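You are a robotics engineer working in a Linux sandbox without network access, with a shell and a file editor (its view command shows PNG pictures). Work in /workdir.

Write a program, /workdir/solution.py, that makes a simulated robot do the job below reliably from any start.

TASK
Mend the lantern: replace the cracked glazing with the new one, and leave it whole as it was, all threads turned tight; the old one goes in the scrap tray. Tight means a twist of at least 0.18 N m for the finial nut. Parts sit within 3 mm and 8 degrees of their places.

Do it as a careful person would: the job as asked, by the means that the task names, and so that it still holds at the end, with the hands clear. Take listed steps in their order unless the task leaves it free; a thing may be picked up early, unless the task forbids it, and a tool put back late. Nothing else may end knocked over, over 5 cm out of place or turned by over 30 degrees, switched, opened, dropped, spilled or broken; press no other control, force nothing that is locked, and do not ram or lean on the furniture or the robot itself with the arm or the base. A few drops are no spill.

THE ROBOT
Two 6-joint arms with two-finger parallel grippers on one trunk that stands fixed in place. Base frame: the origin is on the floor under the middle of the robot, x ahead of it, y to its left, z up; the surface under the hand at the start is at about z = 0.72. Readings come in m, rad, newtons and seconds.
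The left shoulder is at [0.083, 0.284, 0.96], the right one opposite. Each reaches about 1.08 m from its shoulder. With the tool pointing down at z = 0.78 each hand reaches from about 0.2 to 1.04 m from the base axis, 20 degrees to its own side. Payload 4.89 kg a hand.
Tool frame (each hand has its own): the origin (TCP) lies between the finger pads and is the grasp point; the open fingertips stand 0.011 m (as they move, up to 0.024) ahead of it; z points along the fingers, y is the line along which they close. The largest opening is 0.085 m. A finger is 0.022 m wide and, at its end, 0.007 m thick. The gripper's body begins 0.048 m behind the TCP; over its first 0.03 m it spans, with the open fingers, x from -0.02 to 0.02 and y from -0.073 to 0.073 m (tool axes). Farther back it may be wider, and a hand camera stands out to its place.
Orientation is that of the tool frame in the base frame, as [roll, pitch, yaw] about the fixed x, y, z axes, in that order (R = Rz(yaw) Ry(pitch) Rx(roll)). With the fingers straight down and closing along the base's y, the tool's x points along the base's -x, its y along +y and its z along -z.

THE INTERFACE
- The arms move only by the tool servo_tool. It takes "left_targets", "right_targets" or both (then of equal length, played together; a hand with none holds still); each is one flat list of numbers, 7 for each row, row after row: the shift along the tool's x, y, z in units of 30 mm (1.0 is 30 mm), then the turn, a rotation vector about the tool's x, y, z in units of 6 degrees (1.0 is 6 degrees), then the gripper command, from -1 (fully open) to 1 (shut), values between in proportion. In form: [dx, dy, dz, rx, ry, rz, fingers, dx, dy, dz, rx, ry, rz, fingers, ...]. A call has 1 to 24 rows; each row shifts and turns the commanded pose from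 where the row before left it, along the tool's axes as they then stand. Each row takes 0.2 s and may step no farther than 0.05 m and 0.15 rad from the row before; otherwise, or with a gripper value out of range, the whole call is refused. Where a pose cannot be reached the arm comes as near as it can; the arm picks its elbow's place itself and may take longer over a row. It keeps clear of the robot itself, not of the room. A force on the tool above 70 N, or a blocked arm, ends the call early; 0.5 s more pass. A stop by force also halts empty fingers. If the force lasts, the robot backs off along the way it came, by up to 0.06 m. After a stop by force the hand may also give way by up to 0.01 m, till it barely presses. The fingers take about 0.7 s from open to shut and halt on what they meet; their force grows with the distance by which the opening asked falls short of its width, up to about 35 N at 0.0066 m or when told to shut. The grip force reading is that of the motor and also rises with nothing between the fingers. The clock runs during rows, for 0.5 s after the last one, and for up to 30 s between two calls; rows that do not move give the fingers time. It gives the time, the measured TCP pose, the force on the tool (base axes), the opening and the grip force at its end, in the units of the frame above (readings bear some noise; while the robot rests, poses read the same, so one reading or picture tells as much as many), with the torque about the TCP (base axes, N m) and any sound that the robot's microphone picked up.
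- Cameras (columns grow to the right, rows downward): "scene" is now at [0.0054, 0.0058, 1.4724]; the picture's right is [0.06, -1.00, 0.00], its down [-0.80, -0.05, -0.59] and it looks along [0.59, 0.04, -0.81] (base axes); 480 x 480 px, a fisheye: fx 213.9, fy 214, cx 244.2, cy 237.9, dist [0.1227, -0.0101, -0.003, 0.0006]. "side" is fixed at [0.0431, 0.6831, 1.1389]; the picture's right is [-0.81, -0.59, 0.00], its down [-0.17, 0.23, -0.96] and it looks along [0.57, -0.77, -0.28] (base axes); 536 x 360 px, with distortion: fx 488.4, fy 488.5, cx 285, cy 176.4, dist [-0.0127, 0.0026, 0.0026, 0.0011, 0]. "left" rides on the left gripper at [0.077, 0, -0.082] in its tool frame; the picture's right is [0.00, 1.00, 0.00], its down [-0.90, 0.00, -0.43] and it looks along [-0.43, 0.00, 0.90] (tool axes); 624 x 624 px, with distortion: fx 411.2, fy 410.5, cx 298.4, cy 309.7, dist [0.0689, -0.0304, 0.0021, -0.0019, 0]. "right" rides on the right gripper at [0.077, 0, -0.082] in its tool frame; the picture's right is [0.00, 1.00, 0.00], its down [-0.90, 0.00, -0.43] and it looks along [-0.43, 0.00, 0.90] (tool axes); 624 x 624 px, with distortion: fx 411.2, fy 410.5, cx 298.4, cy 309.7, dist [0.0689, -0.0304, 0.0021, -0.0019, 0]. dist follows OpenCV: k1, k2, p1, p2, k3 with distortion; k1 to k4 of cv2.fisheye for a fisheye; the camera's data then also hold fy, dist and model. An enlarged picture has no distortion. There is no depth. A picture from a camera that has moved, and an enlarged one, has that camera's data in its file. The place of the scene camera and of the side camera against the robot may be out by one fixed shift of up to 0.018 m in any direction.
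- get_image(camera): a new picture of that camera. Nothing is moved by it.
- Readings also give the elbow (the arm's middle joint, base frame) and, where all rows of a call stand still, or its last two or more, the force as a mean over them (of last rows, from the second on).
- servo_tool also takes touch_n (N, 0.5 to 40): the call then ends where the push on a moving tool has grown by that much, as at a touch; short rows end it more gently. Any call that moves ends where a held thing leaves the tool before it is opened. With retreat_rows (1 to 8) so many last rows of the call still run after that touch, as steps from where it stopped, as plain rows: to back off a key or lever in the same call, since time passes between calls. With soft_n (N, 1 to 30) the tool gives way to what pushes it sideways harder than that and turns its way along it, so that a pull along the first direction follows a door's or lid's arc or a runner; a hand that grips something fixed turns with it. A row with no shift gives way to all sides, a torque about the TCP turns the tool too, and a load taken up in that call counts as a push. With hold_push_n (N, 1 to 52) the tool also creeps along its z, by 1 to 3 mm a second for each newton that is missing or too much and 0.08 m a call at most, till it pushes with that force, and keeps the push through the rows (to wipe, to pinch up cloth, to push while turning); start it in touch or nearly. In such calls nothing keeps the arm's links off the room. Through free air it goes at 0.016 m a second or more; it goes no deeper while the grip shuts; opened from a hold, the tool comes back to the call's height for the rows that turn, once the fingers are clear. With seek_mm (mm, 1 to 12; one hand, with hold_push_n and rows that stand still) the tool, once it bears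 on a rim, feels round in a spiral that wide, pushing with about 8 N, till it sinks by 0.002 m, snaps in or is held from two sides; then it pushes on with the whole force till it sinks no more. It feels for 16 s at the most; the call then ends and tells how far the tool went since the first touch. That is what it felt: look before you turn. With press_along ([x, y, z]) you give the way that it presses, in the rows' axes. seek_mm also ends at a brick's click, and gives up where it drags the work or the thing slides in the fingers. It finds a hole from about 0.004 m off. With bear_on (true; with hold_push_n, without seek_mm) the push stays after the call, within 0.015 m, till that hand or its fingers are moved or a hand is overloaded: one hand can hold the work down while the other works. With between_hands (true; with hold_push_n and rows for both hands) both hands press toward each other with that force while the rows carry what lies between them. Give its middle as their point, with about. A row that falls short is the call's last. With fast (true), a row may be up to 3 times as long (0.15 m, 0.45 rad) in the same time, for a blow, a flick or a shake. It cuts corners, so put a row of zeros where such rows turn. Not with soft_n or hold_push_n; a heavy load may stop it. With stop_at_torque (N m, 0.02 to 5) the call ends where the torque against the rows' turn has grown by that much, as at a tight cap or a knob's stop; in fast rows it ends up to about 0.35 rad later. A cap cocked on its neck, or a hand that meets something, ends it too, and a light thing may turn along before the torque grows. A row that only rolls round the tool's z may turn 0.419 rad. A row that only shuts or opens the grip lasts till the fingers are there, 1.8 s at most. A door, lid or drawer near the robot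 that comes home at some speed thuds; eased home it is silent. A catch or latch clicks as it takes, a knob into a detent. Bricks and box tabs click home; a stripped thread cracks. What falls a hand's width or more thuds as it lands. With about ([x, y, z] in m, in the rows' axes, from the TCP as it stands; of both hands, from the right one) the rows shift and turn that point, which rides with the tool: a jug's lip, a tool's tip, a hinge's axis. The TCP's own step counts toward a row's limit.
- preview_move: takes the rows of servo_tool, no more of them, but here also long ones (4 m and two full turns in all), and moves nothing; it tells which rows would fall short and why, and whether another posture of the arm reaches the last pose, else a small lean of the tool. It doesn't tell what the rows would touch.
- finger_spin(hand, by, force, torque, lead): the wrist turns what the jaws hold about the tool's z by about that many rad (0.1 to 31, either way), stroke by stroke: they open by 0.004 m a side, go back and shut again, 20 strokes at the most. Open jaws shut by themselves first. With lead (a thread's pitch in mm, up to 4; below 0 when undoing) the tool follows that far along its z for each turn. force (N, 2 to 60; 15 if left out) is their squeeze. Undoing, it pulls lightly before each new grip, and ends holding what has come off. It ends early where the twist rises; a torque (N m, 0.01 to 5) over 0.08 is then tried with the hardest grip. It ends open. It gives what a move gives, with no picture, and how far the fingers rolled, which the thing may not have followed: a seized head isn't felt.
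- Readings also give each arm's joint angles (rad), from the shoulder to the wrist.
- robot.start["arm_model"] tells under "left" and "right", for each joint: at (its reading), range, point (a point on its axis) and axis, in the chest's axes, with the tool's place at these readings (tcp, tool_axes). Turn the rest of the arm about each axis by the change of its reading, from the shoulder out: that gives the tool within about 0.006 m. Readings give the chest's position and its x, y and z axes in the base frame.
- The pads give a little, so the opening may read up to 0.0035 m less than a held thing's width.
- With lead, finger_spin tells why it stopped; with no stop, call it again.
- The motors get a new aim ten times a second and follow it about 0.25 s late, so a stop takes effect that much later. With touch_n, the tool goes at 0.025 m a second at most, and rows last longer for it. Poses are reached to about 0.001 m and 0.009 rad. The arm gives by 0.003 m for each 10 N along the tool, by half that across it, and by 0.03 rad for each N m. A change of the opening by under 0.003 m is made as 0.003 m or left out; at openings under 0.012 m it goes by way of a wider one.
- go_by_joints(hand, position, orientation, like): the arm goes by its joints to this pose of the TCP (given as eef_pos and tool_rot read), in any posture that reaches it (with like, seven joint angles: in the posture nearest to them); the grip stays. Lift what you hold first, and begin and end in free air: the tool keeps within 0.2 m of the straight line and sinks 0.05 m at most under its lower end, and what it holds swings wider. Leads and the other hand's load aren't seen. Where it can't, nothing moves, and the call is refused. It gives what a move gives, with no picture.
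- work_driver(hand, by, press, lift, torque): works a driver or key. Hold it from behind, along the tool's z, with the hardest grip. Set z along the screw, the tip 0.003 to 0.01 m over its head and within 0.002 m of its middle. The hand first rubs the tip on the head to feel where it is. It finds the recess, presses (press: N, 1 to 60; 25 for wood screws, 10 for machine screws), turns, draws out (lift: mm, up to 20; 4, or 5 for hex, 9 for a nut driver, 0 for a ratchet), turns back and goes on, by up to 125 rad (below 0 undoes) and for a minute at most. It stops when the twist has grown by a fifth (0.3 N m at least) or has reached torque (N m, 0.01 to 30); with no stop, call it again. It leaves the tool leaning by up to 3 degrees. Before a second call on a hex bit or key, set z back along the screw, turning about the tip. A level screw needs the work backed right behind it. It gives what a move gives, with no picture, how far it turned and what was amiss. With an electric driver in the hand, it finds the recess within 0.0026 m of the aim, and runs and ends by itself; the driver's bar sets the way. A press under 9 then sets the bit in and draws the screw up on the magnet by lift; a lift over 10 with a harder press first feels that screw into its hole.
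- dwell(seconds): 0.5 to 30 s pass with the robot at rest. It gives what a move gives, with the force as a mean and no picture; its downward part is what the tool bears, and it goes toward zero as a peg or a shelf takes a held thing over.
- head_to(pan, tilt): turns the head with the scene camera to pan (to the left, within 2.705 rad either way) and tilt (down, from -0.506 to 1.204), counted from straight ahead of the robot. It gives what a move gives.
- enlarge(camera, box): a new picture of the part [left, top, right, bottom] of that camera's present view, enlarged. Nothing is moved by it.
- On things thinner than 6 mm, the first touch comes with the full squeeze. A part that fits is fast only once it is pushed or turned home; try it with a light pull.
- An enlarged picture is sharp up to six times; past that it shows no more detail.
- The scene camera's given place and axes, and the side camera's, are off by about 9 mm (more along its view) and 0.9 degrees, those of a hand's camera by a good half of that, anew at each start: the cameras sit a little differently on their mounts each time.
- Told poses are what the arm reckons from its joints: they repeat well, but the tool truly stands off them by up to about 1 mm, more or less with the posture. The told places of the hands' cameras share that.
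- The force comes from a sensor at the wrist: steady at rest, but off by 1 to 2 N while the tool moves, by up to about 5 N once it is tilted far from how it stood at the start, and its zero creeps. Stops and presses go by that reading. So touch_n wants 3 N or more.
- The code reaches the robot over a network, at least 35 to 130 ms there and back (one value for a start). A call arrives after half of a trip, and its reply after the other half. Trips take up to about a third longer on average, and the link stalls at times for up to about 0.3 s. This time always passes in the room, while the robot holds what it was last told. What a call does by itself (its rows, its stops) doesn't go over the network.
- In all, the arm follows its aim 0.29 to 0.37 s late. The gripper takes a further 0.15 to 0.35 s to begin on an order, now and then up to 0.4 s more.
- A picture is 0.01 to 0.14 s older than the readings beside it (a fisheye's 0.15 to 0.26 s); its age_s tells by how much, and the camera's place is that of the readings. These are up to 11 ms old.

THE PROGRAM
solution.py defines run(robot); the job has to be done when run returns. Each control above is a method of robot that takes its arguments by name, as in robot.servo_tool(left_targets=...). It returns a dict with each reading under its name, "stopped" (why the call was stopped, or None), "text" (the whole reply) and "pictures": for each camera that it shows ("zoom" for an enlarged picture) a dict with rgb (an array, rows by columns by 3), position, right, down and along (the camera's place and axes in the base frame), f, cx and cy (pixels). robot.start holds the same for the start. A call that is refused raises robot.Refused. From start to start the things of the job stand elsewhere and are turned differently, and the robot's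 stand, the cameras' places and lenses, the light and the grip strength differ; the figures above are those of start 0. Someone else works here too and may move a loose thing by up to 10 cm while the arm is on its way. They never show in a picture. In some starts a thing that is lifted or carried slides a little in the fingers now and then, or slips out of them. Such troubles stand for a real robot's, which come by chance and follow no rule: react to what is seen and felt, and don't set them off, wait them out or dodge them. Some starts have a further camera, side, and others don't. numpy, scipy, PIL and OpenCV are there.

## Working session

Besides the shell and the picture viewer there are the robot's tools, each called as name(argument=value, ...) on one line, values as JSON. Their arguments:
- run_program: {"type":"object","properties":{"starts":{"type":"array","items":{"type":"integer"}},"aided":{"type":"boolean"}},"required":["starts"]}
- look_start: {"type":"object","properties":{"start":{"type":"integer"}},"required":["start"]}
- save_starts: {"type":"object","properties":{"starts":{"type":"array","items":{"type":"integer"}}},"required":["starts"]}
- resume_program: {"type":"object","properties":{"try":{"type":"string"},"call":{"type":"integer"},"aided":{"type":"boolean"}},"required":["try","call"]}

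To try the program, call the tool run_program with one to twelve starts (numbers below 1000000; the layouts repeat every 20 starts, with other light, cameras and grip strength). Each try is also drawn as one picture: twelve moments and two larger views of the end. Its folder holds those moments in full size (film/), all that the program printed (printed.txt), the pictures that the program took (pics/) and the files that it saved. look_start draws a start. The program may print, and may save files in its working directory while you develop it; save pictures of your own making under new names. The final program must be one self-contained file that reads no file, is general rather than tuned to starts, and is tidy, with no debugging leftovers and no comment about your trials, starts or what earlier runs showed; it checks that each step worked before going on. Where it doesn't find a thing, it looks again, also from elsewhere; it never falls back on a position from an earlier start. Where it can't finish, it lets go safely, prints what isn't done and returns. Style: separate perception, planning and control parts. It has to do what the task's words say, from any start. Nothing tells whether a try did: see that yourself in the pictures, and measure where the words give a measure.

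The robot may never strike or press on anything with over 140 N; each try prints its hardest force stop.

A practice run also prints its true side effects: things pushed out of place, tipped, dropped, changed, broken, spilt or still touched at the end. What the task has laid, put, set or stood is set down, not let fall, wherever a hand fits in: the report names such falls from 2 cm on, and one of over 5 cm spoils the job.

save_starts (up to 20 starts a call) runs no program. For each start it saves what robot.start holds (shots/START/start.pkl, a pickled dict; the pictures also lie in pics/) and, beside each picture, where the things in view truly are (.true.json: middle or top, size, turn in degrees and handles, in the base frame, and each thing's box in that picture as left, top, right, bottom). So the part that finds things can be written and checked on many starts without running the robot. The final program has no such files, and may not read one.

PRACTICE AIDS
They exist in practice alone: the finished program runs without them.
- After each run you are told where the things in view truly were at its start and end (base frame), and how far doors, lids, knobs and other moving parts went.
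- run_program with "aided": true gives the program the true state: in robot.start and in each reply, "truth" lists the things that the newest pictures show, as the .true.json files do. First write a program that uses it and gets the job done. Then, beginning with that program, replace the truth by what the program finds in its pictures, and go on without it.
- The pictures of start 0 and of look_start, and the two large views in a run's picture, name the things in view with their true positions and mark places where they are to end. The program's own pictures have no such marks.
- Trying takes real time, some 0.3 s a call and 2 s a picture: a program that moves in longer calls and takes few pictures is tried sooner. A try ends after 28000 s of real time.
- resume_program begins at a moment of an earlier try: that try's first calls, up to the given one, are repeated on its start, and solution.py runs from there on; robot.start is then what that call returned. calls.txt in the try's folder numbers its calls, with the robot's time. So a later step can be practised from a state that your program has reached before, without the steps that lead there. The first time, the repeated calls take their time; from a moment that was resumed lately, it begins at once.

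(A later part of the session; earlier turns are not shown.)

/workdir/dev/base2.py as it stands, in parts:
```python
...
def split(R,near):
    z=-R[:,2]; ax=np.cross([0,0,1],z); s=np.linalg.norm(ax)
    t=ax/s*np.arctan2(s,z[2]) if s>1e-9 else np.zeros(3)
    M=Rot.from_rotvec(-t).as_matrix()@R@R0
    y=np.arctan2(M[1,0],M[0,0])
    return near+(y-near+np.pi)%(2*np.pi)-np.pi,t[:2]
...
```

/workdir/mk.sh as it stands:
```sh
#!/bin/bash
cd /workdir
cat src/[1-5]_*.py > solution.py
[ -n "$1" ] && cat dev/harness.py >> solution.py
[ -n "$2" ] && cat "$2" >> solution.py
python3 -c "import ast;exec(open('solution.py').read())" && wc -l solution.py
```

```bash
cd /workdir; cat src/4_control.py
```

```text
# ==================================================================================================
# Control: moving an arm, gripping, pressing and turning
# ==================================================================================================

SHUT = 1.0
ROW_SHIFT, ROW_TURN, ROWS_PER_CALL = 0.03, np.radians(6), 24
REST = {"left": hand_pose([0.33, 0.68, 1.1], 0.5), "right": hand_pose([0.42, -0.42, 1.1])}


class Arm:
    """One arm. The rows that it is sent are steps from the commanded pose, so that is kept here."""

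    def __init__(self, robot, side):
        self.robot, self.side, self.reply = robot, side, robot.start
        self.base = np.add(self.reply["chest position"], self.reply["arm_model"][side]["point"][0])
        self.aim, self.fingers = self.tool, -1.0
        self.thing, self.grip = None, None

    def reading(self, name):
        return np.array(self.reply[f"{self.side}_{name}"])

    @property
    def tool(self):
        return Pose(self.reading("eef_pos"),
                    Rotation.from_euler("xyz", self.reading("tool_rot")).as_matrix())

    @property
    def opening(self):
        return float(self.reading("width"))

    @property
    def held_pose(self):
        return self.tool @ self.grip.hold

    @property
    def neutral_heading(self):
        """The heading at which the wrist's last joint is in the middle of its range."""
        return self.reading("joint angles")[0] * (1 if self.side == "right" else -1)

    def wrist_angle(self, tool):
        return wrap(heading(tool) - self.neutral_heading)

    def row(self, shift=np.zeros(3), rotation=np.zeros(3)):
        return [*(shift / ROW_SHIFT), *(rotation / ROW_TURN), self.fingers]

    def rows_to(self, goal, step, turn_step=0.14):
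        """Rows along a straight line to a pose, turning the way that the wrist has room for."""
        ends = [np.r_[pose.p, self.neutral_heading + self.wrist_angle(pose), tipping(-pose.axis)]
                for pose in (self.aim, goal)]
        way = ends[1] - ends[0]
        angle = abs(way[3]) + np.linalg.norm(way[4:])
        count = max(np.linalg.norm(way[:3]) / step, angle / turn_step)
        poses = [hand_pose(at[:3], at[3], at[4:]) for at in np.linspace(*ends, int(count) + 2)]
        steps = [before.inverse() @ after for before, after in zip(poses, poses[1:])]
        return [self.row(one.p, turn_vector(one.R)) for one in steps]

    def targets(self, rows):
        return {f"{self.side}_targets": [float(number) for row in rows for number in row]}

    def reaches(self, goal):
        reply = self.robot.preview_move(**self.targets(self.rows_to(goal, 0.1, 0.5)))
        return "every row is in reach" in reply["text"]

    def play(self, rows, goal=None, **options):
        """Run rows that lead to the goal. Tells whether they were stopped on the way."""
        for first in range(0, len(rows), ROWS_PER_CALL):
            self.reply = self.robot.servo_tool(**self.targets(rows[first:first + ROWS_PER_CALL]),
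                                               **options)
            stopped = bool(self.reply["stopped"])
            if stopped:
                break
        self.aim = self.tool if stopped or goal is None else goal
        if self.thing and self.opening < self.thing.width - 0.004:
            self.reply = self.robot.dwell(seconds=1.5)
            if self.opening < 0.005:
                thing, self.thing = self.thing, None
                raise Dropped(thing)
        return stopped

    def probe(self, goal, step, force):
        """Move toward a pose till a touch of this force. Tells whether there was one."""
        return self.play(self.rows_to(goal, step), goal, touch_n=force)

    def move(self, goal, step=0.04):
        """Move through free air, and once more if the goal was missed."""
        for slack in (0.0018, 0.005):
            if self.play(self.rows_to(goal, step) + [self.row()], goal):
                raise Trouble(f"the {self.side} arm was stopped on its way")
            miss = self.tool.inverse() @ goal
            if np.linalg.norm(miss.p) < slack and np.linalg.norm(turn_vector(miss.R)) < 8 * slack:
                return
            self.aim = self.tool
        raise Trouble(f"the {self.side} arm fell short of its goal")

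    def strain(self, height):
        """Raise or lower the commanded pose a little, whether or not the hand can follow."""
        goal = self.aim.shifted(height * Z)
        self.play(self.rows_to(goal, 0.001) + [self.row()], goal)

    def within_reach(self, goal):
        """This pose or, if the arm is too folded or stretched for it, one a little out or in."""
        outward = (goal.p - self.base) * [1, 1, 0]
        goals = (goal.shifted(share * outward) for share in (0, -0.05, -0.1, -0.2, 0.2))
        return next(filter(self.reaches, goals), None)

    def rise(self, height):
        if self.aim.p[2] < height - 0.001:
            goal = self.aim.at_height(height)
            self.move(self.within_reach(goal) or goal, 0.02)

    def travel(self, goal, height):
        """Up to a height that clears everything, across, and down to the goal."""
        self.rise(height)
        over = self.within_reach(goal.at_height(max(height, goal.p[2])))
        if over is None:
            raise Trouble(f"a place is out of the {self.side} arm's reach")
        self.move(over, 0.025 if self.thing else 0.04)
        if goal.p[2] < height:
            self.move(goal, 0.02)

    def aim_for(self, pose):
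        """The command that brings the held thing to a pose, allowing for the arm's present lag."""
        return pose @ self.held_pose.inverse() @ self.aim

    def open(self, opening):
        self.thing, self.fingers = None, max(1 - 2 * opening / WIDEST_OPENING, -1.0)
        self.play([self.row()], self.aim)

    def shut(self, width):
        """Shut the fingers. Tells whether they met something of about this width."""
        self.fingers = SHUT
        self.play([self.row()], self.aim)
        return abs(self.opening - width) < 0.003

    def feel_in(self):
        """Press the held part down and feel round for the way in."""
        self.play([self.row()] * 4, hold_push_n=10, seek_mm=4)

    def roll(self, angle, step=0.41, **options):
        """Turn about the tool's axis, clockwise from above for a positive angle."""
        count = int(np.ceil(abs(angle) / step))
        rows = [self.row(rotation=angle / count * Z)] * count
        return self.play(rows, self.aim.spun(angle), **options)

    def wind_to(self, wrist_angle):
        """Roll till the wrist's last joint is this far from the middle of its range."""
        return self.roll(self.wrist_angle(self.aim) - wrist_angle)

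    def rest_reading(self, name, count=1):
        """The mean of a few readings taken at rest."""
        readings = []
        for _ in range(count):
            self.reply = self.robot.dwell(seconds=0.5)
            readings.append(self.reading(name))
        return np.mean(readings, 0)


class NutDriver:
    """Turns the nut in strokes of the wrist; the hand stands round the nut, open, on its axis."""

    STROKE = 10 * NUT.period
    LEAD = THREAD_PITCH * STROKE / (2 * np.pi)
    OPENING = NUT.width + 0.016
    SNUG, TIGHT, ENOUGH = 0.1, 0.3, 0.23

    def __init__(self, arm):
        self.arm = arm

    def grip_for_stroke(self, way):
        """Let go, wind back as far as the flats allow and grip; way is 1 to do up, -1 to undo."""
        arm = self.arm
        arm.open(self.OPENING)
        start = way * self.STROKE / 2
        arm.wind_to(start + wrap(arm.wrist_angle(arm.aim) - start, NUT.period))
        if not arm.shut(NUT.width):
            raise Trouble("the fingers missed the nut")

    def comes_free(self):
        """Pull lightly. If the thread still holds the nut, go back down."""
        arm = self.arm
        before = arm.rest_reading("mean force")[2]
        arm.strain(0.003)
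        if before - arm.rest_reading("mean force")[2] < 3.5:
            return True
        arm.strain(-0.003)
        return False

    def undo(self, height):
        """Take off the nut, which stands this high over its seat; the hand ends holding it."""
        arm = self.arm
        for _ in range(14):
            self.grip_for_stroke(-1)
            arm.strain(self.LEAD / 2)
            if arm.roll(-self.STROKE):
                raise Trouble("the hand was stopped while undoing the nut")
            arm.strain(self.LEAD / 2)
            height += self.LEAD
            if height > THREAD_LENGTH - 0.0005 and self.comes_free():
                return
        raise Trouble("the nut does not come off")

    def run_down(self, height):
        """Do up the nut, which stands this high over its seat, till it is snug."""
        arm = self.arm
        for _ in range(14):
            self.grip_for_stroke(1)
            arm.strain(-self.LEAD)
            height -= self.LEAD
            if arm.roll(self.STROKE, 0.41 if height > 0.0012 else 0.1, stop_at_torque=self.SNUG):
                return
        raise Trouble("the nut does not take the thread")

    def tighten(self):
        """Turn on in small steps. Gives the greatest twist that the nut stood."""
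        arm, readings, twist = self.arm, [], 0.0
        arm.open(self.OPENING)
        if arm.wrist_angle(arm.aim) < -1.0:
            arm.roll(-4 * NUT.period)
        zero = arm.rest_reading("torque", 4)[2]
        if not arm.shut(NUT.width):
            raise Trouble("the fingers missed the nut")
        across_flats = arm.opening
        for _ in range(30):
            arm.roll(0.05, 0.025)
            readings.append(arm.reading("torque")[2] - zero)
            twist = max(twist, sum(readings[-2:]) / 2)
            slipping = arm.opening > across_flats + 0.0006
            if twist > (self.ENOUGH if slipping else self.TIGHT):
                break
        arm.open(self.OPENING)
        return twist
```

```bash
cd /workdir; cat src/2_perception.py
```

```text
# ==================================================================================================
# Perception: colours tell where to look, edges tell how a thing stands
# ==================================================================================================

Matches = namedtuple("Matches", "points normals pixels weights")
GOOD_FIT, SURE_FIT = 0.55, 0.75
LEAST_SHOWN = 0.4           # a fit counts for less if other things leave less of it in view

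# How far a fit may stray from its first guess: three shifts and three turns along the base axes.
STANDING = (0.005, 0.005, 0.003, 0.002, 0.002, 0.05)
LOOSE = (0.005, 0.005, 0.005, 0.05, 0.05, 0.1)
SNUG = (0.001, 0.001, 0.001, 0.06, 0.06, 0.1)


class Fit(namedtuple("Fit", "pose quality")):
    """A pose with the share of the shape's outline that lies on edges of the picture."""

    def pose_if_good(self):
        return self.pose if self.quality > GOOD_FIT else None


class View:
    """A picture without distortion, with its camera and, for a hand camera, the hand in it."""

    def __init__(self, picture, mount_error=Pose(), tool=None, opening=0.0):
        self.rgb, self.focal = picture["rgb"], picture["f"]
        self.centre = np.array([picture["cx"], picture["cy"]])
        self.size = np.array(self.rgb.shape[1::-1])
        axes = np.array([picture["right"], picture["down"], picture["along"]]).T
        self.told = Pose(picture["position"], Rotation.from_matrix(axes).as_matrix())
        self.camera = self.told @ mount_error
        self.tones = cv2.GaussianBlur(np.log(self.rgb.astype(np.float32) + 25), (0, 0), 0.8)
        self.hand = np.zeros((0, 4, 3))
        if tool is not None:
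            quads = tool(np.concatenate([CUBE.quads * half + middle
                                         for middle, half in gripper_boxes(opening)]))
            toward = np.einsum("ij,ij->i", normals_of(quads), self.camera.p - quads[:, 0]) > 0
            self.hand = quads[toward]

    def project(self, points, camera=None):
        camera = camera or self.camera
        local = (points - camera.p) @ camera.R
        return self.centre + self.focal * local[..., :2] / np.maximum(local[..., 2:], 1e-3)

    def on_level(self, pixels, height):
        """Where the rays of these pixels meet a level plane."""
        flat = (np.atleast_2d(pixels) - self.centre) / self.focal
        rays = np.column_stack([flat, np.ones(len(flat))]) @ self.camera.R.T
        return self.camera.p + rays * (height - self.camera.p[2]) / np.minimum(rays[:, 2:], -0.05)

    def colour(self, name):
        """The mask of a colour, judged against the greys of the picture."""
        tones = np.log(cv2.GaussianBlur(self.rgb.astype(np.float32), (0, 0), 1.2) + 10)
        warm, yellow = tones[..., 0] - tones[..., 1], tones[..., 1] - tones[..., 2]
        bright = tones[..., 1] > np.percentile(tones[..., 1], 60)
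        grey = bright & (np.hypot(warm, yellow) < 0.4) & (warm + yellow > -0.1)
        if grey.any():
            warm, yellow = warm - np.median(warm[grey]), yellow - np.median(yellow[grey])
        masks = {"blue": warm + yellow < -0.25,
                 "brass": (yellow > 0.42) & (warm < 0.62 * yellow),
                 "red": (warm > 0.6) & (yellow < 0.4 * warm)}
        return masks[name].astype(np.uint8)

    def brass_of(self, placed):
        """The mask of the pixels that the brass of these (shape, pose) pairs takes up."""
        mask = np.zeros(self.rgb.shape[:2], np.uint8)
        for shape, pose in placed:
            for quad in np.clip(self.project(pose(shape.brass)), -9999, 9999):
                cv2.fillConvexPoly(mask, np.round(quad).astype(np.int32), 1)
        return cv2.dilate(mask, np.ones((7, 7), np.uint8))

    def hidden(self, points, quads):
        """Which points lie behind one of these faces."""
        quads, rays = quads - self.camera.p, points - self.camera.p
        walls = np.cross(quads, np.roll(quads, -1, 1))
        within = (rays @ walls.reshape(-1, 3).T <= 1e-15).reshape(len(rays), len(quads), 4).all(2)
        normals = normals_of(quads)
        behind = np.einsum("ij,ij->i", normals, quads[:, 0]) - rays @ normals.T > 2e-4
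        return (within & behind).any(1)

    def outline(self, shape, pose, others, spacing=7):
        """Points on the edges of a shape that show, and the edges' normals in the picture."""
        front = shape.facing(pose.inverse()(self.camera.p))
        one, other = front[shape.edges[:, 2]], front[shape.edges[:, 3]]
        edges = shape.edges[(one != other) | (one & other & (shape.edges[:, 4] > 0))]
        ends = self.project(pose(shape.vertices))
        lengths = shape.lengths(ends, edges)
        points, edge = shape.along(edges, np.minimum(lengths / spacing, 60))
        runs = (ends[edges[edge, 1]] - ends[edges[edge, 0]]) / lengths[edge, None]
        points = pose(points)
        pixels = self.project(points)
        shown = ((pixels > 4) & (pixels < self.size - 5)).all(1)
        screens = [where(what.quads[what.facing(where.inverse()(self.camera.p))])
                   for what, where in [(shape, pose), *others]]
        shown[shown] = ~self.hidden(points[shown], np.concatenate([self.hand, *screens]))
        return points[shown], runs[shown, ::-1] * [1, -1]

    def match(self, points, normals, reach):
        """For each outline point the likeliest edge of the picture within so many pixels."""
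        pixels, steps = self.project(points), np.arange(-reach - 2, reach + 3)
        across = steps[None, :, None, None] * normals[:, None, None]
        along = np.array([-2.5, 0, 2.5])[:, None] * (normals[:, ::-1] * [1, -1])[:, None, None]
        grid = (pixels[:, None, None] + across + along).reshape(len(points), -1, 2)
        samples = cv2.remap(self.tones, grid.astype(np.float32), None, cv2.INTER_LINEAR,
                            borderMode=cv2.BORDER_REPLICATE)
        profiles = samples.reshape(len(points), len(steps), 3, 3).mean(2)
        slope = np.linalg.norm(profiles[:, 2:] - profiles[:, :-2], axis=2)
        before, here, after, steps = slope[:, :-2], slope[:, 1:-1], slope[:, 2:], steps[2:-2]
        merit = ((here >= before) & (here > after)) * here / (here + 0.15)
        best = np.arange(len(points)), (merit * np.exp(-(steps / reach) ** 2)).argmax(1)
        bend = np.minimum(before[best] - 2 * here[best] + after[best], -1e-6)
        offsets = steps[best[1]] + np.clip(0.5 * (before[best] - after[best]) / bend, -0.5, 0.5)
        weights = (merit[best] > 0) * np.clip((here[best] - 0.03) / 0.12, 0, 1)
        return Matches(points, normals, pixels + offsets[:, None] * normals, weights)

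    def edge_field(self, blur):
        """The edges' strength and (doubled) direction, blurred, and the field's pixel size."""
        cell = max(1, int(blur / 1.5))
        tones = cv2.resize(self.tones, None, fx=1 / cell, fy=1 / cell, interpolation=cv2.INTER_AREA)
        dx, dy = (cv2.Sobel(tones, cv2.CV_32F, *order, scale=0.25) for order in ((1, 0), (0, 1)))
        xx, yy, xy = (dx * dx).sum(2), (dy * dy).sum(2), (dx * dy).sum(2)
        field = np.dstack([xx - yy, 2 * xy]) / (xx + yy + 0.04)[..., None]
        return cv2.GaussianBlur(field, (0, 0), 0.6 * blur / cell), cell


def search(views, shape, guesses, span, step, others):
    """The guessed poses, each at its best shift within the span, the likeliest first."""
    ranges = [step * np.arange(-round(limit / step), round(limit / step) + 1) for limit in span]
    shifts = np.stack(np.meshgrid(*ranges), -1).reshape(-1, 3)
    scores = np.zeros((len(guesses), len(shifts)))
    for view in views:
        blur = 0.7 * step * view.focal / np.linalg.norm(guesses[0].p - view.camera.p)
        field, cell = view.edge_field(max(blur, 1.0))
        for guess, score in zip(guesses, scores):
            outline = view.outline(shape, guess, others, spacing=10)
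            if len(outline[0]) < 8:
                continue
            points, normals = (part[::len(part) // 120 + 1] for part in outline)
            doubled = np.column_stack([-np.diff(normals ** 2), 2 * normals.prod(1)])
            pixels = (view.project(points + shifts[:, None]) + 0.5) / cell - 0.5
            found = cv2.remap(field, pixels.astype(np.float32), None, cv2.INTER_LINEAR)
            score += found.reshape(len(shifts), -1) @ doubled.ravel() / len(points)
    return [guesses[k].shifted(shifts[scores[k].argmax()])
            for k in np.argsort(-scores.max(1)) if scores[k].any()]


def refine(view, shape, pose, slack, others):
    """Pull a pose onto the picture's edges."""
    stiffness, moved = np.array(slack) ** -2.0, np.zeros(6)
    for reach in (10, 7, 5, 3, 2, 2):
        points, normals = view.outline(shape, pose, others)
        if len(points) < 15:
            return Fit(pose, 0.0)
        matches, pixels = view.match(points, normals, reach), view.project(points)
        errors = ((matches.pixels - pixels) * normals).sum(1)
        motions = [unit[:3] + np.cross(unit[3:], points - pose.p) for unit in np.eye(6)]
        slopes = np.column_stack([((view.project(points + 1e-5 * motion) - pixels) * normals).sum(1)
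                                  for motion in motions]) * 1e5
        change = np.zeros(6)
        for _ in range(6):
            misses = (errors - slopes @ change) / (0.3 * reach)
            trust = matches.weights / (2 + 2 * misses ** 2) ** 2
            change = np.linalg.solve(slopes.T @ (slopes * trust[:, None]) + np.diag(stiffness),
                                     slopes.T @ (trust * errors) - stiffness * moved)
        pose, moved = pose.nudged(change), moved + change
    enough = max(len(points), LEAST_SHOWN * len(view.outline(shape, pose, ())[0]))
    return Fit(pose, np.sum(matches.weights * (abs(errors - slopes @ change) < 1.2)) / enough)


def best_fit(fits):
    return max(fits, key=lambda fit: fit.quality, default=Fit(None, 0.0))


def fit_shape(view, shape, guesses, span, step, slack, others=(), keep=3):
    """The best fit of a shape near any of the guessed poses; others may hide parts of it."""
    ranking = search([view], shape, guesses, span, step, others)
    return best_fit(refine(view, shape, pose, slack, others) for pose in ranking[:keep])


def calibrate(views, shape, guess):
    """The error of a hand camera's told mount and a shape's pose, from views of that shape."""
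    evidence = []
    for view in views:
        fit = fit_shape(view, shape, [guess], (0.016,) * 3, 0.002, (0.005,) * 3 + (0.02,) * 3)
        if fit.quality > GOOD_FIT:
            matches = view.match(*view.outline(shape, fit.pose, ()), 2)
            evidence.append((view, fit.pose.inverse()(matches.points), matches))
    if len(evidence) < len(views) - 1:
        raise Trouble("the lantern did not show well enough to calibrate the camera")

    def errors(changes):
        mount_error, pose = Pose().nudged(changes[:6]), guess.nudged(changes[6:])
        misses = [((view.project(pose(points), view.told @ mount_error) - matches.pixels)
                   * matches.normals).sum(1) * matches.weights
                  for view, points, matches in evidence]
        return np.concatenate([*misses, tipping(pose.axis)[:2] / 0.001])

    changes = least_squares(errors, np.zeros(12), loss="soft_l1", f_scale=0.5, x_scale=0.01).x
    if np.median(abs(errors(changes))) > 1.0:
        raise Trouble("the views of the lantern do not agree")
    return Pose().nudged(changes[:6]), guess.nudged(changes[6:]).levelled()


def blobs(mask, gap):
    """The outlines of a mask's patches, the largest first; gaps of so many pixels are closed."""
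    closed = cv2.morphologyEx(mask, cv2.MORPH_CLOSE, np.ones((gap, gap), np.uint8))
    outlines, _ = cv2.findContours(closed, cv2.RETR_EXTERNAL, cv2.CHAIN_APPROX_SIMPLE)
    return sorted((cv2.convexHull(line) for line in outlines), key=cv2.contourArea, reverse=True)


def rectangle(view, hull, height):
    """The level rectangle that an outline shows, as its pose and half its size."""
    rim = view.on_level(hull[:, 0], height)[:, :2].astype(np.float32)
    corners = cv2.boxPoints(cv2.minAreaRect(rim)).astype(float)
    ahead, aside = sorted(np.diff(corners[:3], axis=0), key=lambda side: abs(side[1]))
    yaw = wrap(np.arctan2(ahead[1], ahead[0]), np.pi)
    half_size = np.linalg.norm([ahead, aside], axis=1) / 2
    return Pose([*corners.mean(0), height], turn(yaw * Z)), half_size


def find_mat(view, height):
    """The blue mat that the work lies on, as its pose and half its size, or None."""
    work = view.colour("brass") | view.colour("red")
    for hull in blobs(view.colour("blue"), 5)[:4]:
        inside = cv2.fillConvexPoly(np.zeros_like(work), hull, 1)
        whole = (hull > 0).all() and (hull < view.size - 1).all()
        if whole and inside.sum() > 0.01 * inside.size and work[inside > 0].mean() > 0.01:
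            return rectangle(view, hull, height)
    return None


def find_tray(view, floor, known):
    """The pose of the red tray, or None. Brass is left out because it mirrors the red."""
    for hull in blobs(view.colour("red") & (1 - view.brass_of(known)), 5)[:2]:
        pose, half = rectangle(view, hull, floor + TRAY_SHAPE.depth())
        if abs(2 * half - TRAY_WIDTH).max() < 0.02:
            return pose
    return None


def find_leaflet(view, mat, mat_half):
    """The likeliest pose of the foot of the leaflet, which leans back behind the mat."""
    foot = mat @ Pose([mat_half[0] + 0.05, 0, -MAT_THICKNESS])
    guesses = [foot.spun(angle) for angle in np.arange(-0.1, 0.11, 0.02)]
    return fit_shape(view, LEAFLET_SHAPE, guesses, (0.024, 0.13, 0), 0.003, STANDING, keep=5).pose


def find_brass(view, height, known):
    """Places at a height that show brass for which no known thing accounts."""
    hulls = blobs(view.colour("brass") & (1 - view.brass_of(known)), 9)
    return [view.on_level((hull.min(0) + hull.max(0)) / 2, height)[0]
            for hull in hulls if cv2.contourArea(hull) > 25]


def follow(view, thing, shape, pose, others):
    """Fit a thing that should still be about where it was."""
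    if thing is FOOT:
        guesses, slack = [pose.levelled().spun(angle) for angle in (-0.06, 0, 0.06)], STANDING
    else:
        guesses, slack = [pose.spun(angle) for angle in (-0.17, 0, 0.17)], LOOSE
    return fit_shape(view, shape, guesses, (0.012, 0.012, 0.006), 0.002, slack, others)


def attitudes(thing, lean, step):
    """Orientations of a thing with its axis at this lean, about a step apart."""
    ways = max(1, round(2 * np.pi * np.sin(lean) / step))
    spins = max(1, round(thing.period / step))
    for way, spin in itertools.product(range(ways), range(spins)):
        hinge = turn(2 * np.pi * way / ways * Z) @ X
        yield turn(lean * hinge) @ turn(thing.period * spin / spins * Z)


def recognise(view, thing, shape, place, others):
    """Fit a thing that stands upright within a few centimetres of a place."""
    guesses = [Pose(place, R) for R in attitudes(thing, 0, 0.13)]
    span = (0.045, 0.045, 0.012) if thing is FOOT else (0.03, 0.03, 0.009)
    rough = search([view], shape, guesses, span, 0.003, others)[:3]
    return best_fit(follow(view, thing, shape, pose, others) for pose in rough)


def fallen_guesses(thing, spot, floor):
    """Poses of a part at a spot, a little over this floor, in groups of one lean."""
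    for lean in np.radians(np.arange(0, 91 if thing.reversible else 181, 15)):
        yield [Pose(spot, R).at_height(floor + 0.006 + thing.shape.depth(R))
               for R in attitudes(thing, lean, 0.26)]


def perched_guesses(thing, seat):
    """Poses of a part that is on its seat or above it, in groups of one lean and height."""
    for lean, height in itertools.product(np.radians([0, 15, 30]), (0.006, 0.024, 0.042)):
        yield [Pose(seat + height * Z, R) for R in attitudes(thing, lean, 0.26)]


def recognise_tipped(views, thing, guesses, others):
    """Fit a part that may lean or lie to several views, from groups of guesses."""
    shape, step = thing.shape, min(thing.shape.radius / 9, 0.003)
    jogs = [np.r_[0, 0, 0, jog] for jog in itertools.product((-0.09, 0, 0.09), repeat=3)]
    rough = [pose for group in guesses
             for pose in search(views, shape, group, (7 * step, 7 * step, 0.016), step, others)[:2]]
    finer = [pose for near in rough for pose in search(
        views, shape, [near.nudged(jog) for jog in jogs], (1.5 * step,) * 3, step / 2, others)[:1]]
    finest = search(views, shape, finer, (0, 0, 0), step / 2, others)[:8] if finer else []
    return best_fit(agreement(views, shape, pose, others) for pose in finest)


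def agreement(views, shape, pose, others):
    """Fit a pose to one view after the other, twice over, and rate it by the second round."""
    fits = [Fit(pose, 0.0)]
    for view in 2 * views:
        fit = fit_shape(view, shape, [fits[-1].pose], (0.003,) * 3, 0.001, SNUG, others)
        fits.append(fit if fit.pose else Fit(fits[-1].pose, 0.0))
    return Fit(fits[-1].pose, np.mean([fit.quality for fit in fits[-len(views):]]))


class HandCamera:
    """The camera on one arm. Until it is calibrated its mount is taken as told."""

    def __init__(self, robot, arm):
        self.robot, self.arm = robot, arm
        self.mount_error, self.calibrated = Pose(), False
        self.whole = View(robot.get_image(camera=arm.side)["pictures"][arm.side])
        self.mount = arm.tool.inverse() @ self.whole.told

    def look(self, at=None, radius=0.0):
        """A view of all that the camera sees, or enlarged round a point."""
        box = np.r_[0, 0, self.whole.size]
        if at is not None:
            camera = self.arm.tool @ self.mount @ self.mount_error
            half = self.whole.focal * radius / max(camera.inverse()(at)[2], 0.05)
            half = np.clip(half, self.whole.size.min() / 12, self.whole.size.min() / 2)
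            middle = np.clip(self.whole.project(at, camera), half, self.whole.size - half)
            box = np.r_[middle - half, middle + half]
        reply = self.robot.enlarge(camera=self.arm.side, box=[int(edge) for edge in box])
        return View(reply["pictures"]["zoom"], self.mount_error, self.arm.tool, self.arm.opening)

    def measure_hold(self, thing, expected):
        """The pose of a held thing in the tool frame, or None. It may have slid or pivoted."""
        tool = self.arm.tool
        view = self.look(tool(expected.p), thing.shape.radius + 0.018)
        pivots = np.arange(-0.6, 0.61, 0.1)
        for angles, slide, span in (((0,), 0, 0.008), (pivots, 0, 0.018), (pivots, 0.02, 0.014)):
            guesses = [tool @ Pose(expected.p + slide * Z, turn(angle * Y) @ expected.R).spun(spin)
                       for angle in angles for spin in (0, thing.period / 2)]
            fit = fit_shape(view, thing.shape, guesses, (span,) * 3, span / 8, LOOSE)
            if fit.quality > GOOD_FIT:
                return tool.inverse() @ fit.pose
        return None


def scene_view(robot, pan, tilt):
    """The middle of the scene camera's view with the head turned so."""
    robot.head_to(pan=pan, tilt=tilt)
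    robot.dwell(seconds=0.5)
    return View(robot.enlarge(camera="scene", box=[125, 120, 365, 360])["pictures"]["zoom"])
```

```bash
cd /workdir; ./mk.sh; cp solution.py dev/final_a.py; grep -n "truth\|open(\"\|pickle\|harness" solution.py | head; md5sum solution.py
```

```text
1710 solution.py
bfca5a8d6ccb79a1cbce61f438c6e01c  solution.py
```

run_program(starts=[404,405,406,407,408,409,410,411,412,413], aided=false)

```text
start 404: the program ran to its end; ended at 590 s after 473 calls; force stops 0; side effects: none; picture: runs/025_start404/film.png
truly, at the start (base frame, m): new glazing middle [0.627, 0.238, 0.757], turned -107.0 degrees; lantern roof middle [0.64, 0.05, 0.846], turned -90.0 degrees; finial nut middle [0.64, 0.05, 0.874], turned -90.0 degrees; cracked glazing middle [0.64, 0.05, 0.811], turned -90.0 degrees; lantern scrap top [0.64, -0.115, 0.733], turned -90.0 degrees; scrap tray middle [0.64, -0.115, 0.74], turned -90.0 degrees; lantern foot middle [0.64, 0.05, 0.799], turned -90.0 degrees; stern lantern board middle [0.69, 0.05, 0.724], turned -90.0 degrees
truly, at the end (base frame, m): new glazing middle [0.639, 0.049, 0.811], turned -90.0 degrees; lantern roof middle [0.64, 0.049, 0.846], turned -90.0 degrees; finial nut middle [0.639, 0.049, 0.874], turned -67.0 degrees; cracked glazing middle [0.643, -0.116, 0.761], turned -90.0 degrees; lantern scrap top [0.64, -0.115, 0.733], turned -90.0 degrees
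The lantern is mended; its nut stood a twist of 0.34 N m.

start 405: the program ran to its end; ended at 591 s after 483 calls; force stops 0; side effects: none; picture: runs/025_start405/film.png
truly, at the start (base frame, m): new glazing middle [0.689, 0.259, 0.757], turned 131.0 degrees; lantern roof middle [0.69, 0.05, 0.846], turned -90.0 degrees; finial nut middle [0.69, 0.05, 0.874], turned -90.0 degrees; cracked glazing middle [0.69, 0.05, 0.811], turned -90.0 degrees; lantern scrap top [0.69, -0.115, 0.733], turned -90.0 degrees; scrap tray middle [0.69, -0.115, 0.74], turned -90.0 degrees
truly, at the end (base frame, m): new glazing middle [0.688, 0.05, 0.811], turned 150.0 degrees; lantern roof middle [0.688, 0.05, 0.846], turned -90.0 degrees; finial nut middle [0.688, 0.05, 0.874], turned -9.0 degrees; cracked glazing middle [0.691, -0.115, 0.761], turned -90.0 degrees; lantern scrap top [0.689, -0.115, 0.733], turned -90.0 degrees
The lantern is mended; its nut stood a twist of 0.30 N m.

start 406: the program ran to its end; ended at 554 s after 433 calls; force stops 0; side effects: none; picture: runs/025_start406/film.png
truly, at the start (base frame, m): new glazing middle [0.692, 0.25, 0.757], turned 126.0 degrees; lantern roof middle [0.69, 0.05, 0.846], turned -90.0 degrees; finial nut middle [0.69, 0.05, 0.874], turned -90.0 degrees; cracked glazing middle [0.69, 0.05, 0.811], turned -90.0 degrees; lantern scrap top [0.69, -0.115, 0.733], turned -90.0 degrees; scrap tray middle [0.69, -0.115, 0.74], turned -90.0 degrees; lantern foot middle [0.69, 0.05, 0.799], turned -90.0 degrees; stern lantern board middle [0.74, 0.05, 0.724], turned -90.0 degrees
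truly, at the end (base frame, m): new glazing middle [0.69, 0.051, 0.811], turned 150.0 degrees; lantern roof middle [0.69, 0.05, 0.846], turned -90.0 degrees; finial nut middle [0.69, 0.05, 0.874], turned -24.0 degrees; cracked glazing middle [0.694, -0.114, 0.761], turned -90.0 degrees; lantern scrap top [0.69, -0.115, 0.733], turned -90.0 degrees
The lantern is mended; its nut stood a twist of 0.32 N m.

start 407: the program ran to its end; ended at 538 s after 446 calls; force stops 0; side effects: none; picture: runs/025_start407/film.png
truly, at the start (base frame, m): new glazing middle [0.523, 0.047, 0.757], turned 160.0 degrees; lantern roof middle [0.49, -0.1, 0.846], turned -90.0 degrees; finial nut middle [0.49, -0.1, 0.874], turned -90.0 degrees; cracked glazing middle [0.49, -0.1, 0.811], turned -90.0 degrees; lantern scrap top [0.49, -0.265, 0.733], turned -90.0 degrees; stern lantern leaflet middle [0.808, -0.024, 0.853], turned -91.0 degrees; scrap tray middle [0.49, -0.265, 0.74], turned -90.0 degrees; stern lantern board middle [0.54, -0.1, 0.724], turned -90.0 degrees; lantern foot middle [0.49, -0.1, 0.799], turned -90.0 degrees
truly, at the end (base frame, m): new glazing middle [0.489, -0.098, 0.811], turned 150.0 degrees; lantern roof middle [0.488, -0.098, 0.846], turned -90.0 degrees; finial nut middle [0.489, -0.099, 0.874], turned -41.0 degrees; cracked glazing middle [0.492, -0.265, 0.761], turned -90.0 degrees; lantern scrap top [0.49, -0.264, 0.733], turned -90.0 degrees; scrap tray middle [0.49, -0.264, 0.74], turned -90.0 degrees
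The lantern is mended; its nut stood a twist of 0.36 N m.

start 408: the program ran to its end; ended at 626 s after 474 calls; force stops 0; side effects: none; picture: runs/025_start408/film.png
truly, at the start (base frame, m): new glazing middle [0.589, 0.135, 0.757], turned -23.0 degrees; lantern roof middle [0.64, -0.1, 0.846], turned -90.0 degrees; finial nut middle [0.64, -0.1, 0.874], turned -90.0 degrees; cracked glazing middle [0.64, -0.1, 0.811], turned -90.0 degrees; lantern scrap top [0.64, -0.265, 0.733], turned -90.0 degrees; scrap tray middle [0.64, -0.265, 0.74], turned -90.0 degrees; lantern foot middle [0.64, -0.1, 0.799], turned -90.0 degrees; stern lantern board middle [0.69, -0.1, 0.724], turned -90.0 degrees
truly, at the end (base frame, m): new glazing middle [0.642, -0.101, 0.811], turned -30.0 degrees; lantern roof middle [0.642, -0.101, 0.846], turned -90.0 degrees; finial nut middle [0.642, -0.101, 0.874], turned -8.0 degrees; cracked glazing middle [0.642, -0.265, 0.761], turned -90.0 degrees; lantern scrap top [0.641, -0.265, 0.733], turned -90.0 degrees
Trouble: the roof slipped out of the fingers.
The lantern is mended; its nut stood a twist of 0.30 N m.

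start 409: the program ran to its end; ended at 603 s after 475 calls; force stops 0; side effects: none; picture: runs/025_start409/film.png
truly, at the start (base frame, m): new glazing middle [0.524, 0.158, 0.757], turned -118.0 degrees; lantern roof middle [0.49, 0.05, 0.846], turned -90.0 degrees; finial nut middle [0.49, 0.05, 0.874], turned -90.0 degrees; cracked glazing middle [0.49, 0.05, 0.811], turned -90.0 degrees; lantern scrap top [0.49, -0.115, 0.733], turned -90.0 degrees; scrap tray middle [0.49, -0.115, 0.74], turned -90.0 degrees; stern lantern leaflet middle [0.803, 0.023, 0.853], turned -86.0 degrees; lantern foot middle [0.49, 0.05, 0.799], turned -90.0 degrees; stern lantern board middle [0.54, 0.05, 0.724], turned -90.0 degrees
truly, at the end (base frame, m): new glazing middle [0.491, 0.048, 0.811], turned -150.0 degrees; lantern roof middle [0.491, 0.048, 0.846], turned -90.0 degrees; finial nut middle [0.49, 0.048, 0.874], turned -41.0 degrees; cracked glazing middle [0.491, -0.115, 0.761], turned -90.0 degrees; lantern scrap top [0.49, -0.116, 0.733], turned -90.0 degrees
Trouble: the roof slipped out of the fingers.
The lantern is mended; its nut stood a twist of 0.33 N m.

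start 410: the program ran to its end; ended at 549 s after 399 calls; force stops 0; side effects: none; picture: runs/025_start410/film.png
truly, at the start (base frame, m): new glazing middle [0.425, 0.118, 0.757], turned -143.0 degrees; lantern roof middle [0.49, -0.05, 0.846], turned -90.0 degrees; finial nut middle [0.49, -0.05, 0.874], turned -90.0 degrees; cracked glazing middle [0.49, -0.05, 0.811], turned -90.0 degrees; lantern scrap top [0.49, -0.215, 0.733], turned -90.0 degrees; stern lantern leaflet middle [0.795, -0.093, 0.853], turned -95.0 degrees; scrap tray middle [0.49, -0.215, 0.74], turned -90.0 degrees; lantern foot middle [0.49, -0.05, 0.799], turned -90.0 degrees; stern lantern board middle [0.54, -0.05, 0.724], turned -90.0 degrees
truly, at the end (base frame, m): new glazing middle [0.491, -0.052, 0.811], turned -150.0 degrees; lantern roof middle [0.491, -0.052, 0.846], turned -90.0 degrees; finial nut middle [0.491, -0.052, 0.874], turned -23.0 degrees; cracked glazing middle [0.492, -0.215, 0.761], turned -90.0 degrees; lantern scrap top [0.49, -0.216, 0.733], turned -90.0 degrees; scrap tray middle [0.49, -0.216, 0.74], turned -90.0 degrees
The lantern is mended; its nut stood a twist of 0.32 N m.

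start 411: the program ran to its end; ended at 688 s after 539 calls; force stops 0; side effects: none; picture: runs/025_start411/film.png
truly, at the start (base frame, m): new glazing middle [0.685, 0.216, 0.757], turned -136.0 degrees; lantern roof middle [0.64, 0.05, 0.846], turned -90.0 degrees; finial nut middle [0.64, 0.05, 0.874], turned -90.0 degrees; cracked glazing middle [0.64, 0.05, 0.811], turned -90.0 degrees; lantern scrap top [0.64, -0.115, 0.733], turned -90.0 degrees; lantern foot middle [0.64, 0.05, 0.799], turned -90.0 degrees; stern lantern board middle [0.69, 0.05, 0.724], turned -90.0 degrees; scrap tray middle [0.64, -0.115, 0.74], turned -90.0 degrees; stern lantern leaflet middle [0.967, 0.112, 0.853], turned -89.0 degrees
truly, at the end (base frame, m): new glazing middle [0.641, 0.05, 0.811], turned -150.0 degrees; lantern roof middle [0.641, 0.05, 0.846], turned -90.0 degrees; finial nut middle [0.641, 0.05, 0.874], turned 52.0 degrees; cracked glazing middle [0.641, -0.115, 0.761], turned -90.0 degrees; lantern scrap top [0.64, -0.115, 0.733], turned -90.0 degrees
Trouble: the finial nut slipped out of the fingers.
Trouble: the roof slipped out of the fingers.
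The lantern is mended; its nut stood a twist of 0.30 N m.

start 412: the program ran to its end; ended at 520 s after 397 calls; force stops 0; side effects: none; picture: runs/025_start412/film.png
truly, at the start (base frame, m): new glazing middle [0.519, 0.1, 0.757], turned 124.0 degrees; lantern roof middle [0.54, -0.1, 0.846], turned -90.0 degrees; finial nut middle [0.54, -0.1, 0.874], turned -90.0 degrees; cracked glazing middle [0.54, -0.1, 0.811], turned -90.0 degrees; lantern scrap top [0.54, -0.265, 0.733], turned -90.0 degrees; lantern foot middle [0.54, -0.1, 0.799], turned -90.0 degrees; scrap tray middle [0.54, -0.265, 0.74], turned -90.0 degrees; stern lantern board middle [0.59, -0.1, 0.724], turned -90.0 degrees
truly, at the end (base frame, m): new glazing middle [0.54, -0.101, 0.811], turned 150.0 degrees; lantern roof middle [0.54, -0.101, 0.846], turned -91.0 degrees; finial nut middle [0.54, -0.101, 0.874], turned -8.0 degrees; cracked glazing middle [0.541, -0.264, 0.761], turned -90.0 degrees; lantern scrap top [0.54, -0.265, 0.733], turned -90.0 degrees; scrap tray middle [0.54, -0.265, 0.74], turned -90.0 degrees
The lantern is mended; its nut stood a twist of 0.31 N m.

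start 413: the program ran to its end; ended at 501 s after 422 calls; force stops 0; side effects: none; picture: runs/025_start413/film.png
truly, at the start (base frame, m): new glazing middle [0.558, 0.121, 0.757], turned -152.0 degrees; lantern roof middle [0.54, 0.0, 0.846], turned -90.0 degrees; finial nut middle [0.54, 0.0, 0.874], turned -90.0 degrees; cracked glazing middle [0.54, 0.0, 0.811], turned -90.0 degrees; lantern scrap top [0.54, -0.165, 0.733], turned -90.0 degrees; scrap tray middle [0.54, -0.165, 0.74], turned -90.0 degrees
truly, at the end (base frame, m): new glazing middle [0.538, -0.001, 0.811], turned -152.0 degrees; lantern roof middle [0.538, -0.001, 0.846], turned -93.0 degrees; finial nut middle [0.538, -0.001, 0.874], turned -9.0 degrees; cracked glazing middle [0.541, -0.166, 0.761], turned -90.0 degrees; lantern scrap top [0.539, -0.165, 0.733], turned -90.0 degrees
The lantern is mended; its nut stood a twist of 0.30 N m.
```

```bash
cd /workdir; md5sum solution.py dev/final_a.py; cat src/[1-5]_*.py | md5sum; J=/tmp/bash_jobs.1000/3cb53446c3b0; ls -la --time-style=full-iso $J; tail -20 $J/stdout; tail -5 $J/stderr; ls -la --time-style=full-iso src solution.py; ls runs/025_start411 runs/025_start411/film; ps aux | grep python | head
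```

```text
bfca5a8d6ccb79a1cbce61f438c6e01c  solution.py
bfca5a8d6ccb79a1cbce61f438c6e01c  dev/final_a.py
bfca5a8d6ccb79a1cbce61f438c6e01c  -
total 24
drwx------ 2 agent agent 4096 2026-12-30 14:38:08.962010992 +0000 .
drwx------ 5 agent agent 4096 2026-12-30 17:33:51.761537526 +0000 ..
-rw-r--r-- 1 agent agent    5 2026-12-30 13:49:21.094142479 +0000 pid
-rw-r--r-- 1 agent agent    2 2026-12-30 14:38:08.954010992 +0000 rc
-rw-r--r-- 1 agent agent    0 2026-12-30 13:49:21.094142479 +0000 stderr
-rw-r--r-- 1 agent agent    5 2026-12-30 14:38:08.946010992 +0000 stdout
-rw-r--r-- 1 agent agent  312 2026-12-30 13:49:21.094142479 +0000 waiter
done
-rw-r--r-- 1 agent agent 79558 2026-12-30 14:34:49.938019929 +0000 solution.py

src:
total 96
drwxr-xr-x 2 agent agent  4096 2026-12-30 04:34:08.859638494 +0000 .
drwxr-xr-x 9 agent agent  4096 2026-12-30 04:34:08.870758460 +0000 ..
-rw-r--r-- 1 agent agent 11497 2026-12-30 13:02:40.522171922 +0000 1_geometry.py
-rw-r--r-- 1 agent agent 19177 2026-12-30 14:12:42.003036152 +0000 2_perception.py
-rw-r--r-- 1 agent agent 17698 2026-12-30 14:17:57.364074970 +0000 3_planning.py
-rw-r--r-- 1 agent agent  9881 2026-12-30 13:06:08.191111405 +0000 4_control.py
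-rw-r--r-- 1 agent agent 21305 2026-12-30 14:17:57.364832644 +0000 5_job.py
runs/025_start411:
calls.txt
film
film.png
pics
printed.txt
solution.py

runs/025_start411/film:
00_0s.png
01_31s.png
02_67s.png
03_91s.png
04_114s.png
05_164s.png
06_205s.png
07_294s.png
08_369s.png
09_475s.png
10_651s.png
11_688s.png
agent     8912  0.0  0.0   4320  2664 ?        S    17:33   0:00 grep python
```

View /workdir/runs/025_start411/film.png

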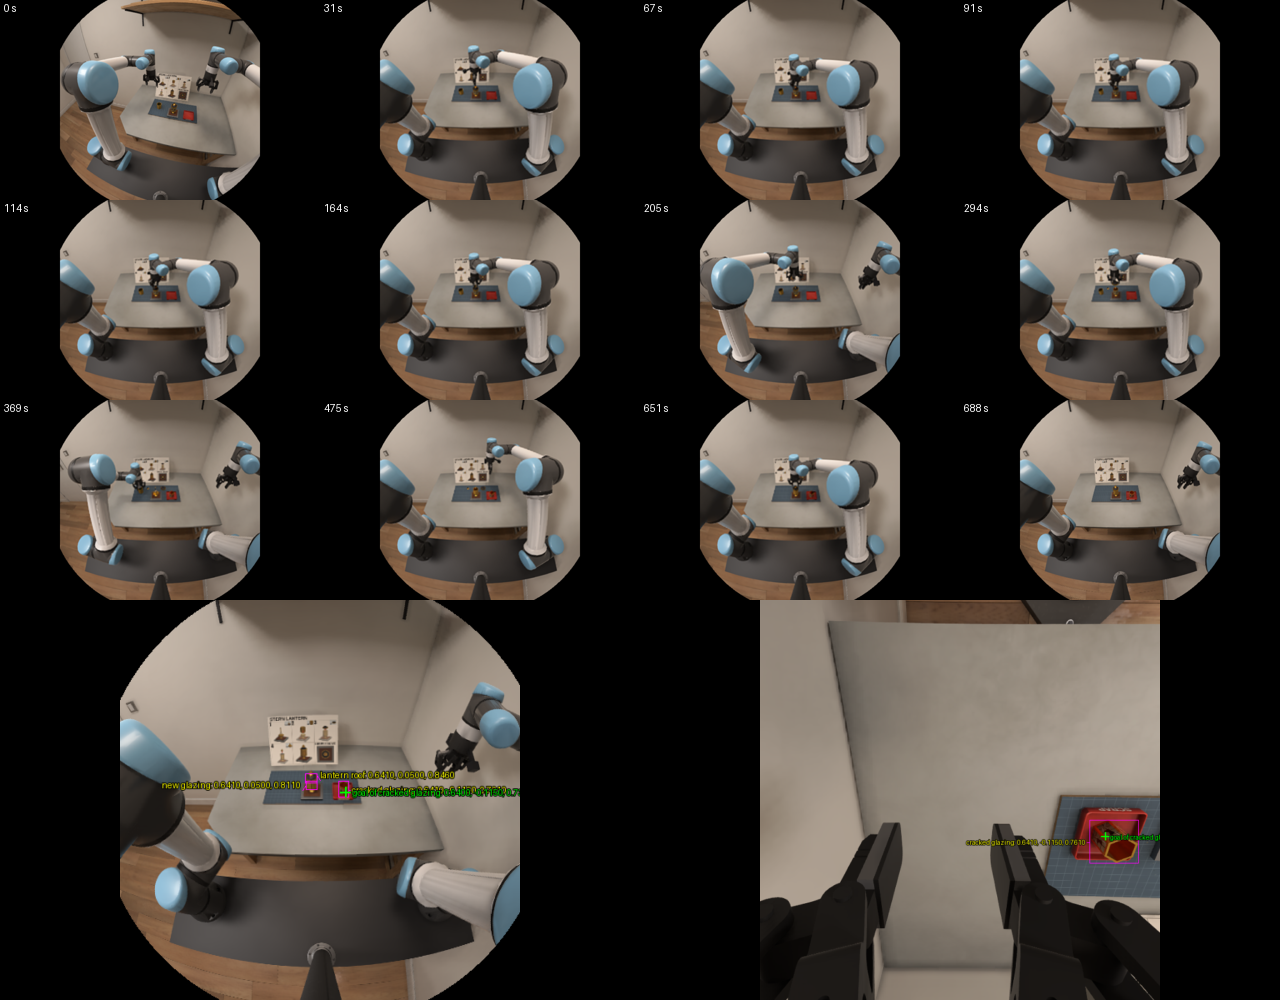

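```bash
cd /workdir; python3 - <<'E'
import glob, cv2, numpy as np
tiles=[]
for s in range(404,414):
    fs=sorted(glob.glob(f'runs/025_start{s}/pics/*.png'), key=lambda f:int(f.split('/')[-1].split('_')[0]))
    col=[]
    for f in (fs[-1], fs[-2]):
        im=cv2.resize(cv2.imread(f),(300,300),interpolation=cv2.INTER_AREA)
        cv2.putText(im,str(s),(5,22),0,0.7,(0,255,255),2); col.append(im)
    tiles.append(np.vstack(col))
cv2.imwrite('v/end025.png',np.vstack([np.hstack(tiles[:5]),np.hstack(tiles[5:])]))
E
cat dev/drift.py; for s in 404 408 411; do cat runs/025_start$s/printed.txt; done
```

```text
import sys,glob,pickle,numpy as np
np.set_printoptions(suppress=True,precision=1)
for d in sorted(sum([glob.glob(p) for p in sys.argv[1:]],[])):
    L=pickle.load(open(d+'/log.pkl','rb')); p0=last=None; out=[]
    for i,e in enumerate(L):
        t=e['truth'].get('lantern foot')
        if not t: continue
        p=np.array(t['centre'][:2])*1000
        if p0 is None: p0=last=p
        if np.linalg.norm(p-last)>.5: out.append(f"p{i}:{p-p0}"); last=p
    print(d[5:],len(L),*out)
The lantern is mended; its nut stood a twist of 0.34 N m.
Trouble: the roof slipped out of the fingers.
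The lantern is mended; its nut stood a twist of 0.30 N m.
Trouble: the finial nut slipped out of the fingers.
Trouble: the roof slipped out of the fingers.
The lantern is mended; its nut stood a twist of 0.30 N m.
```

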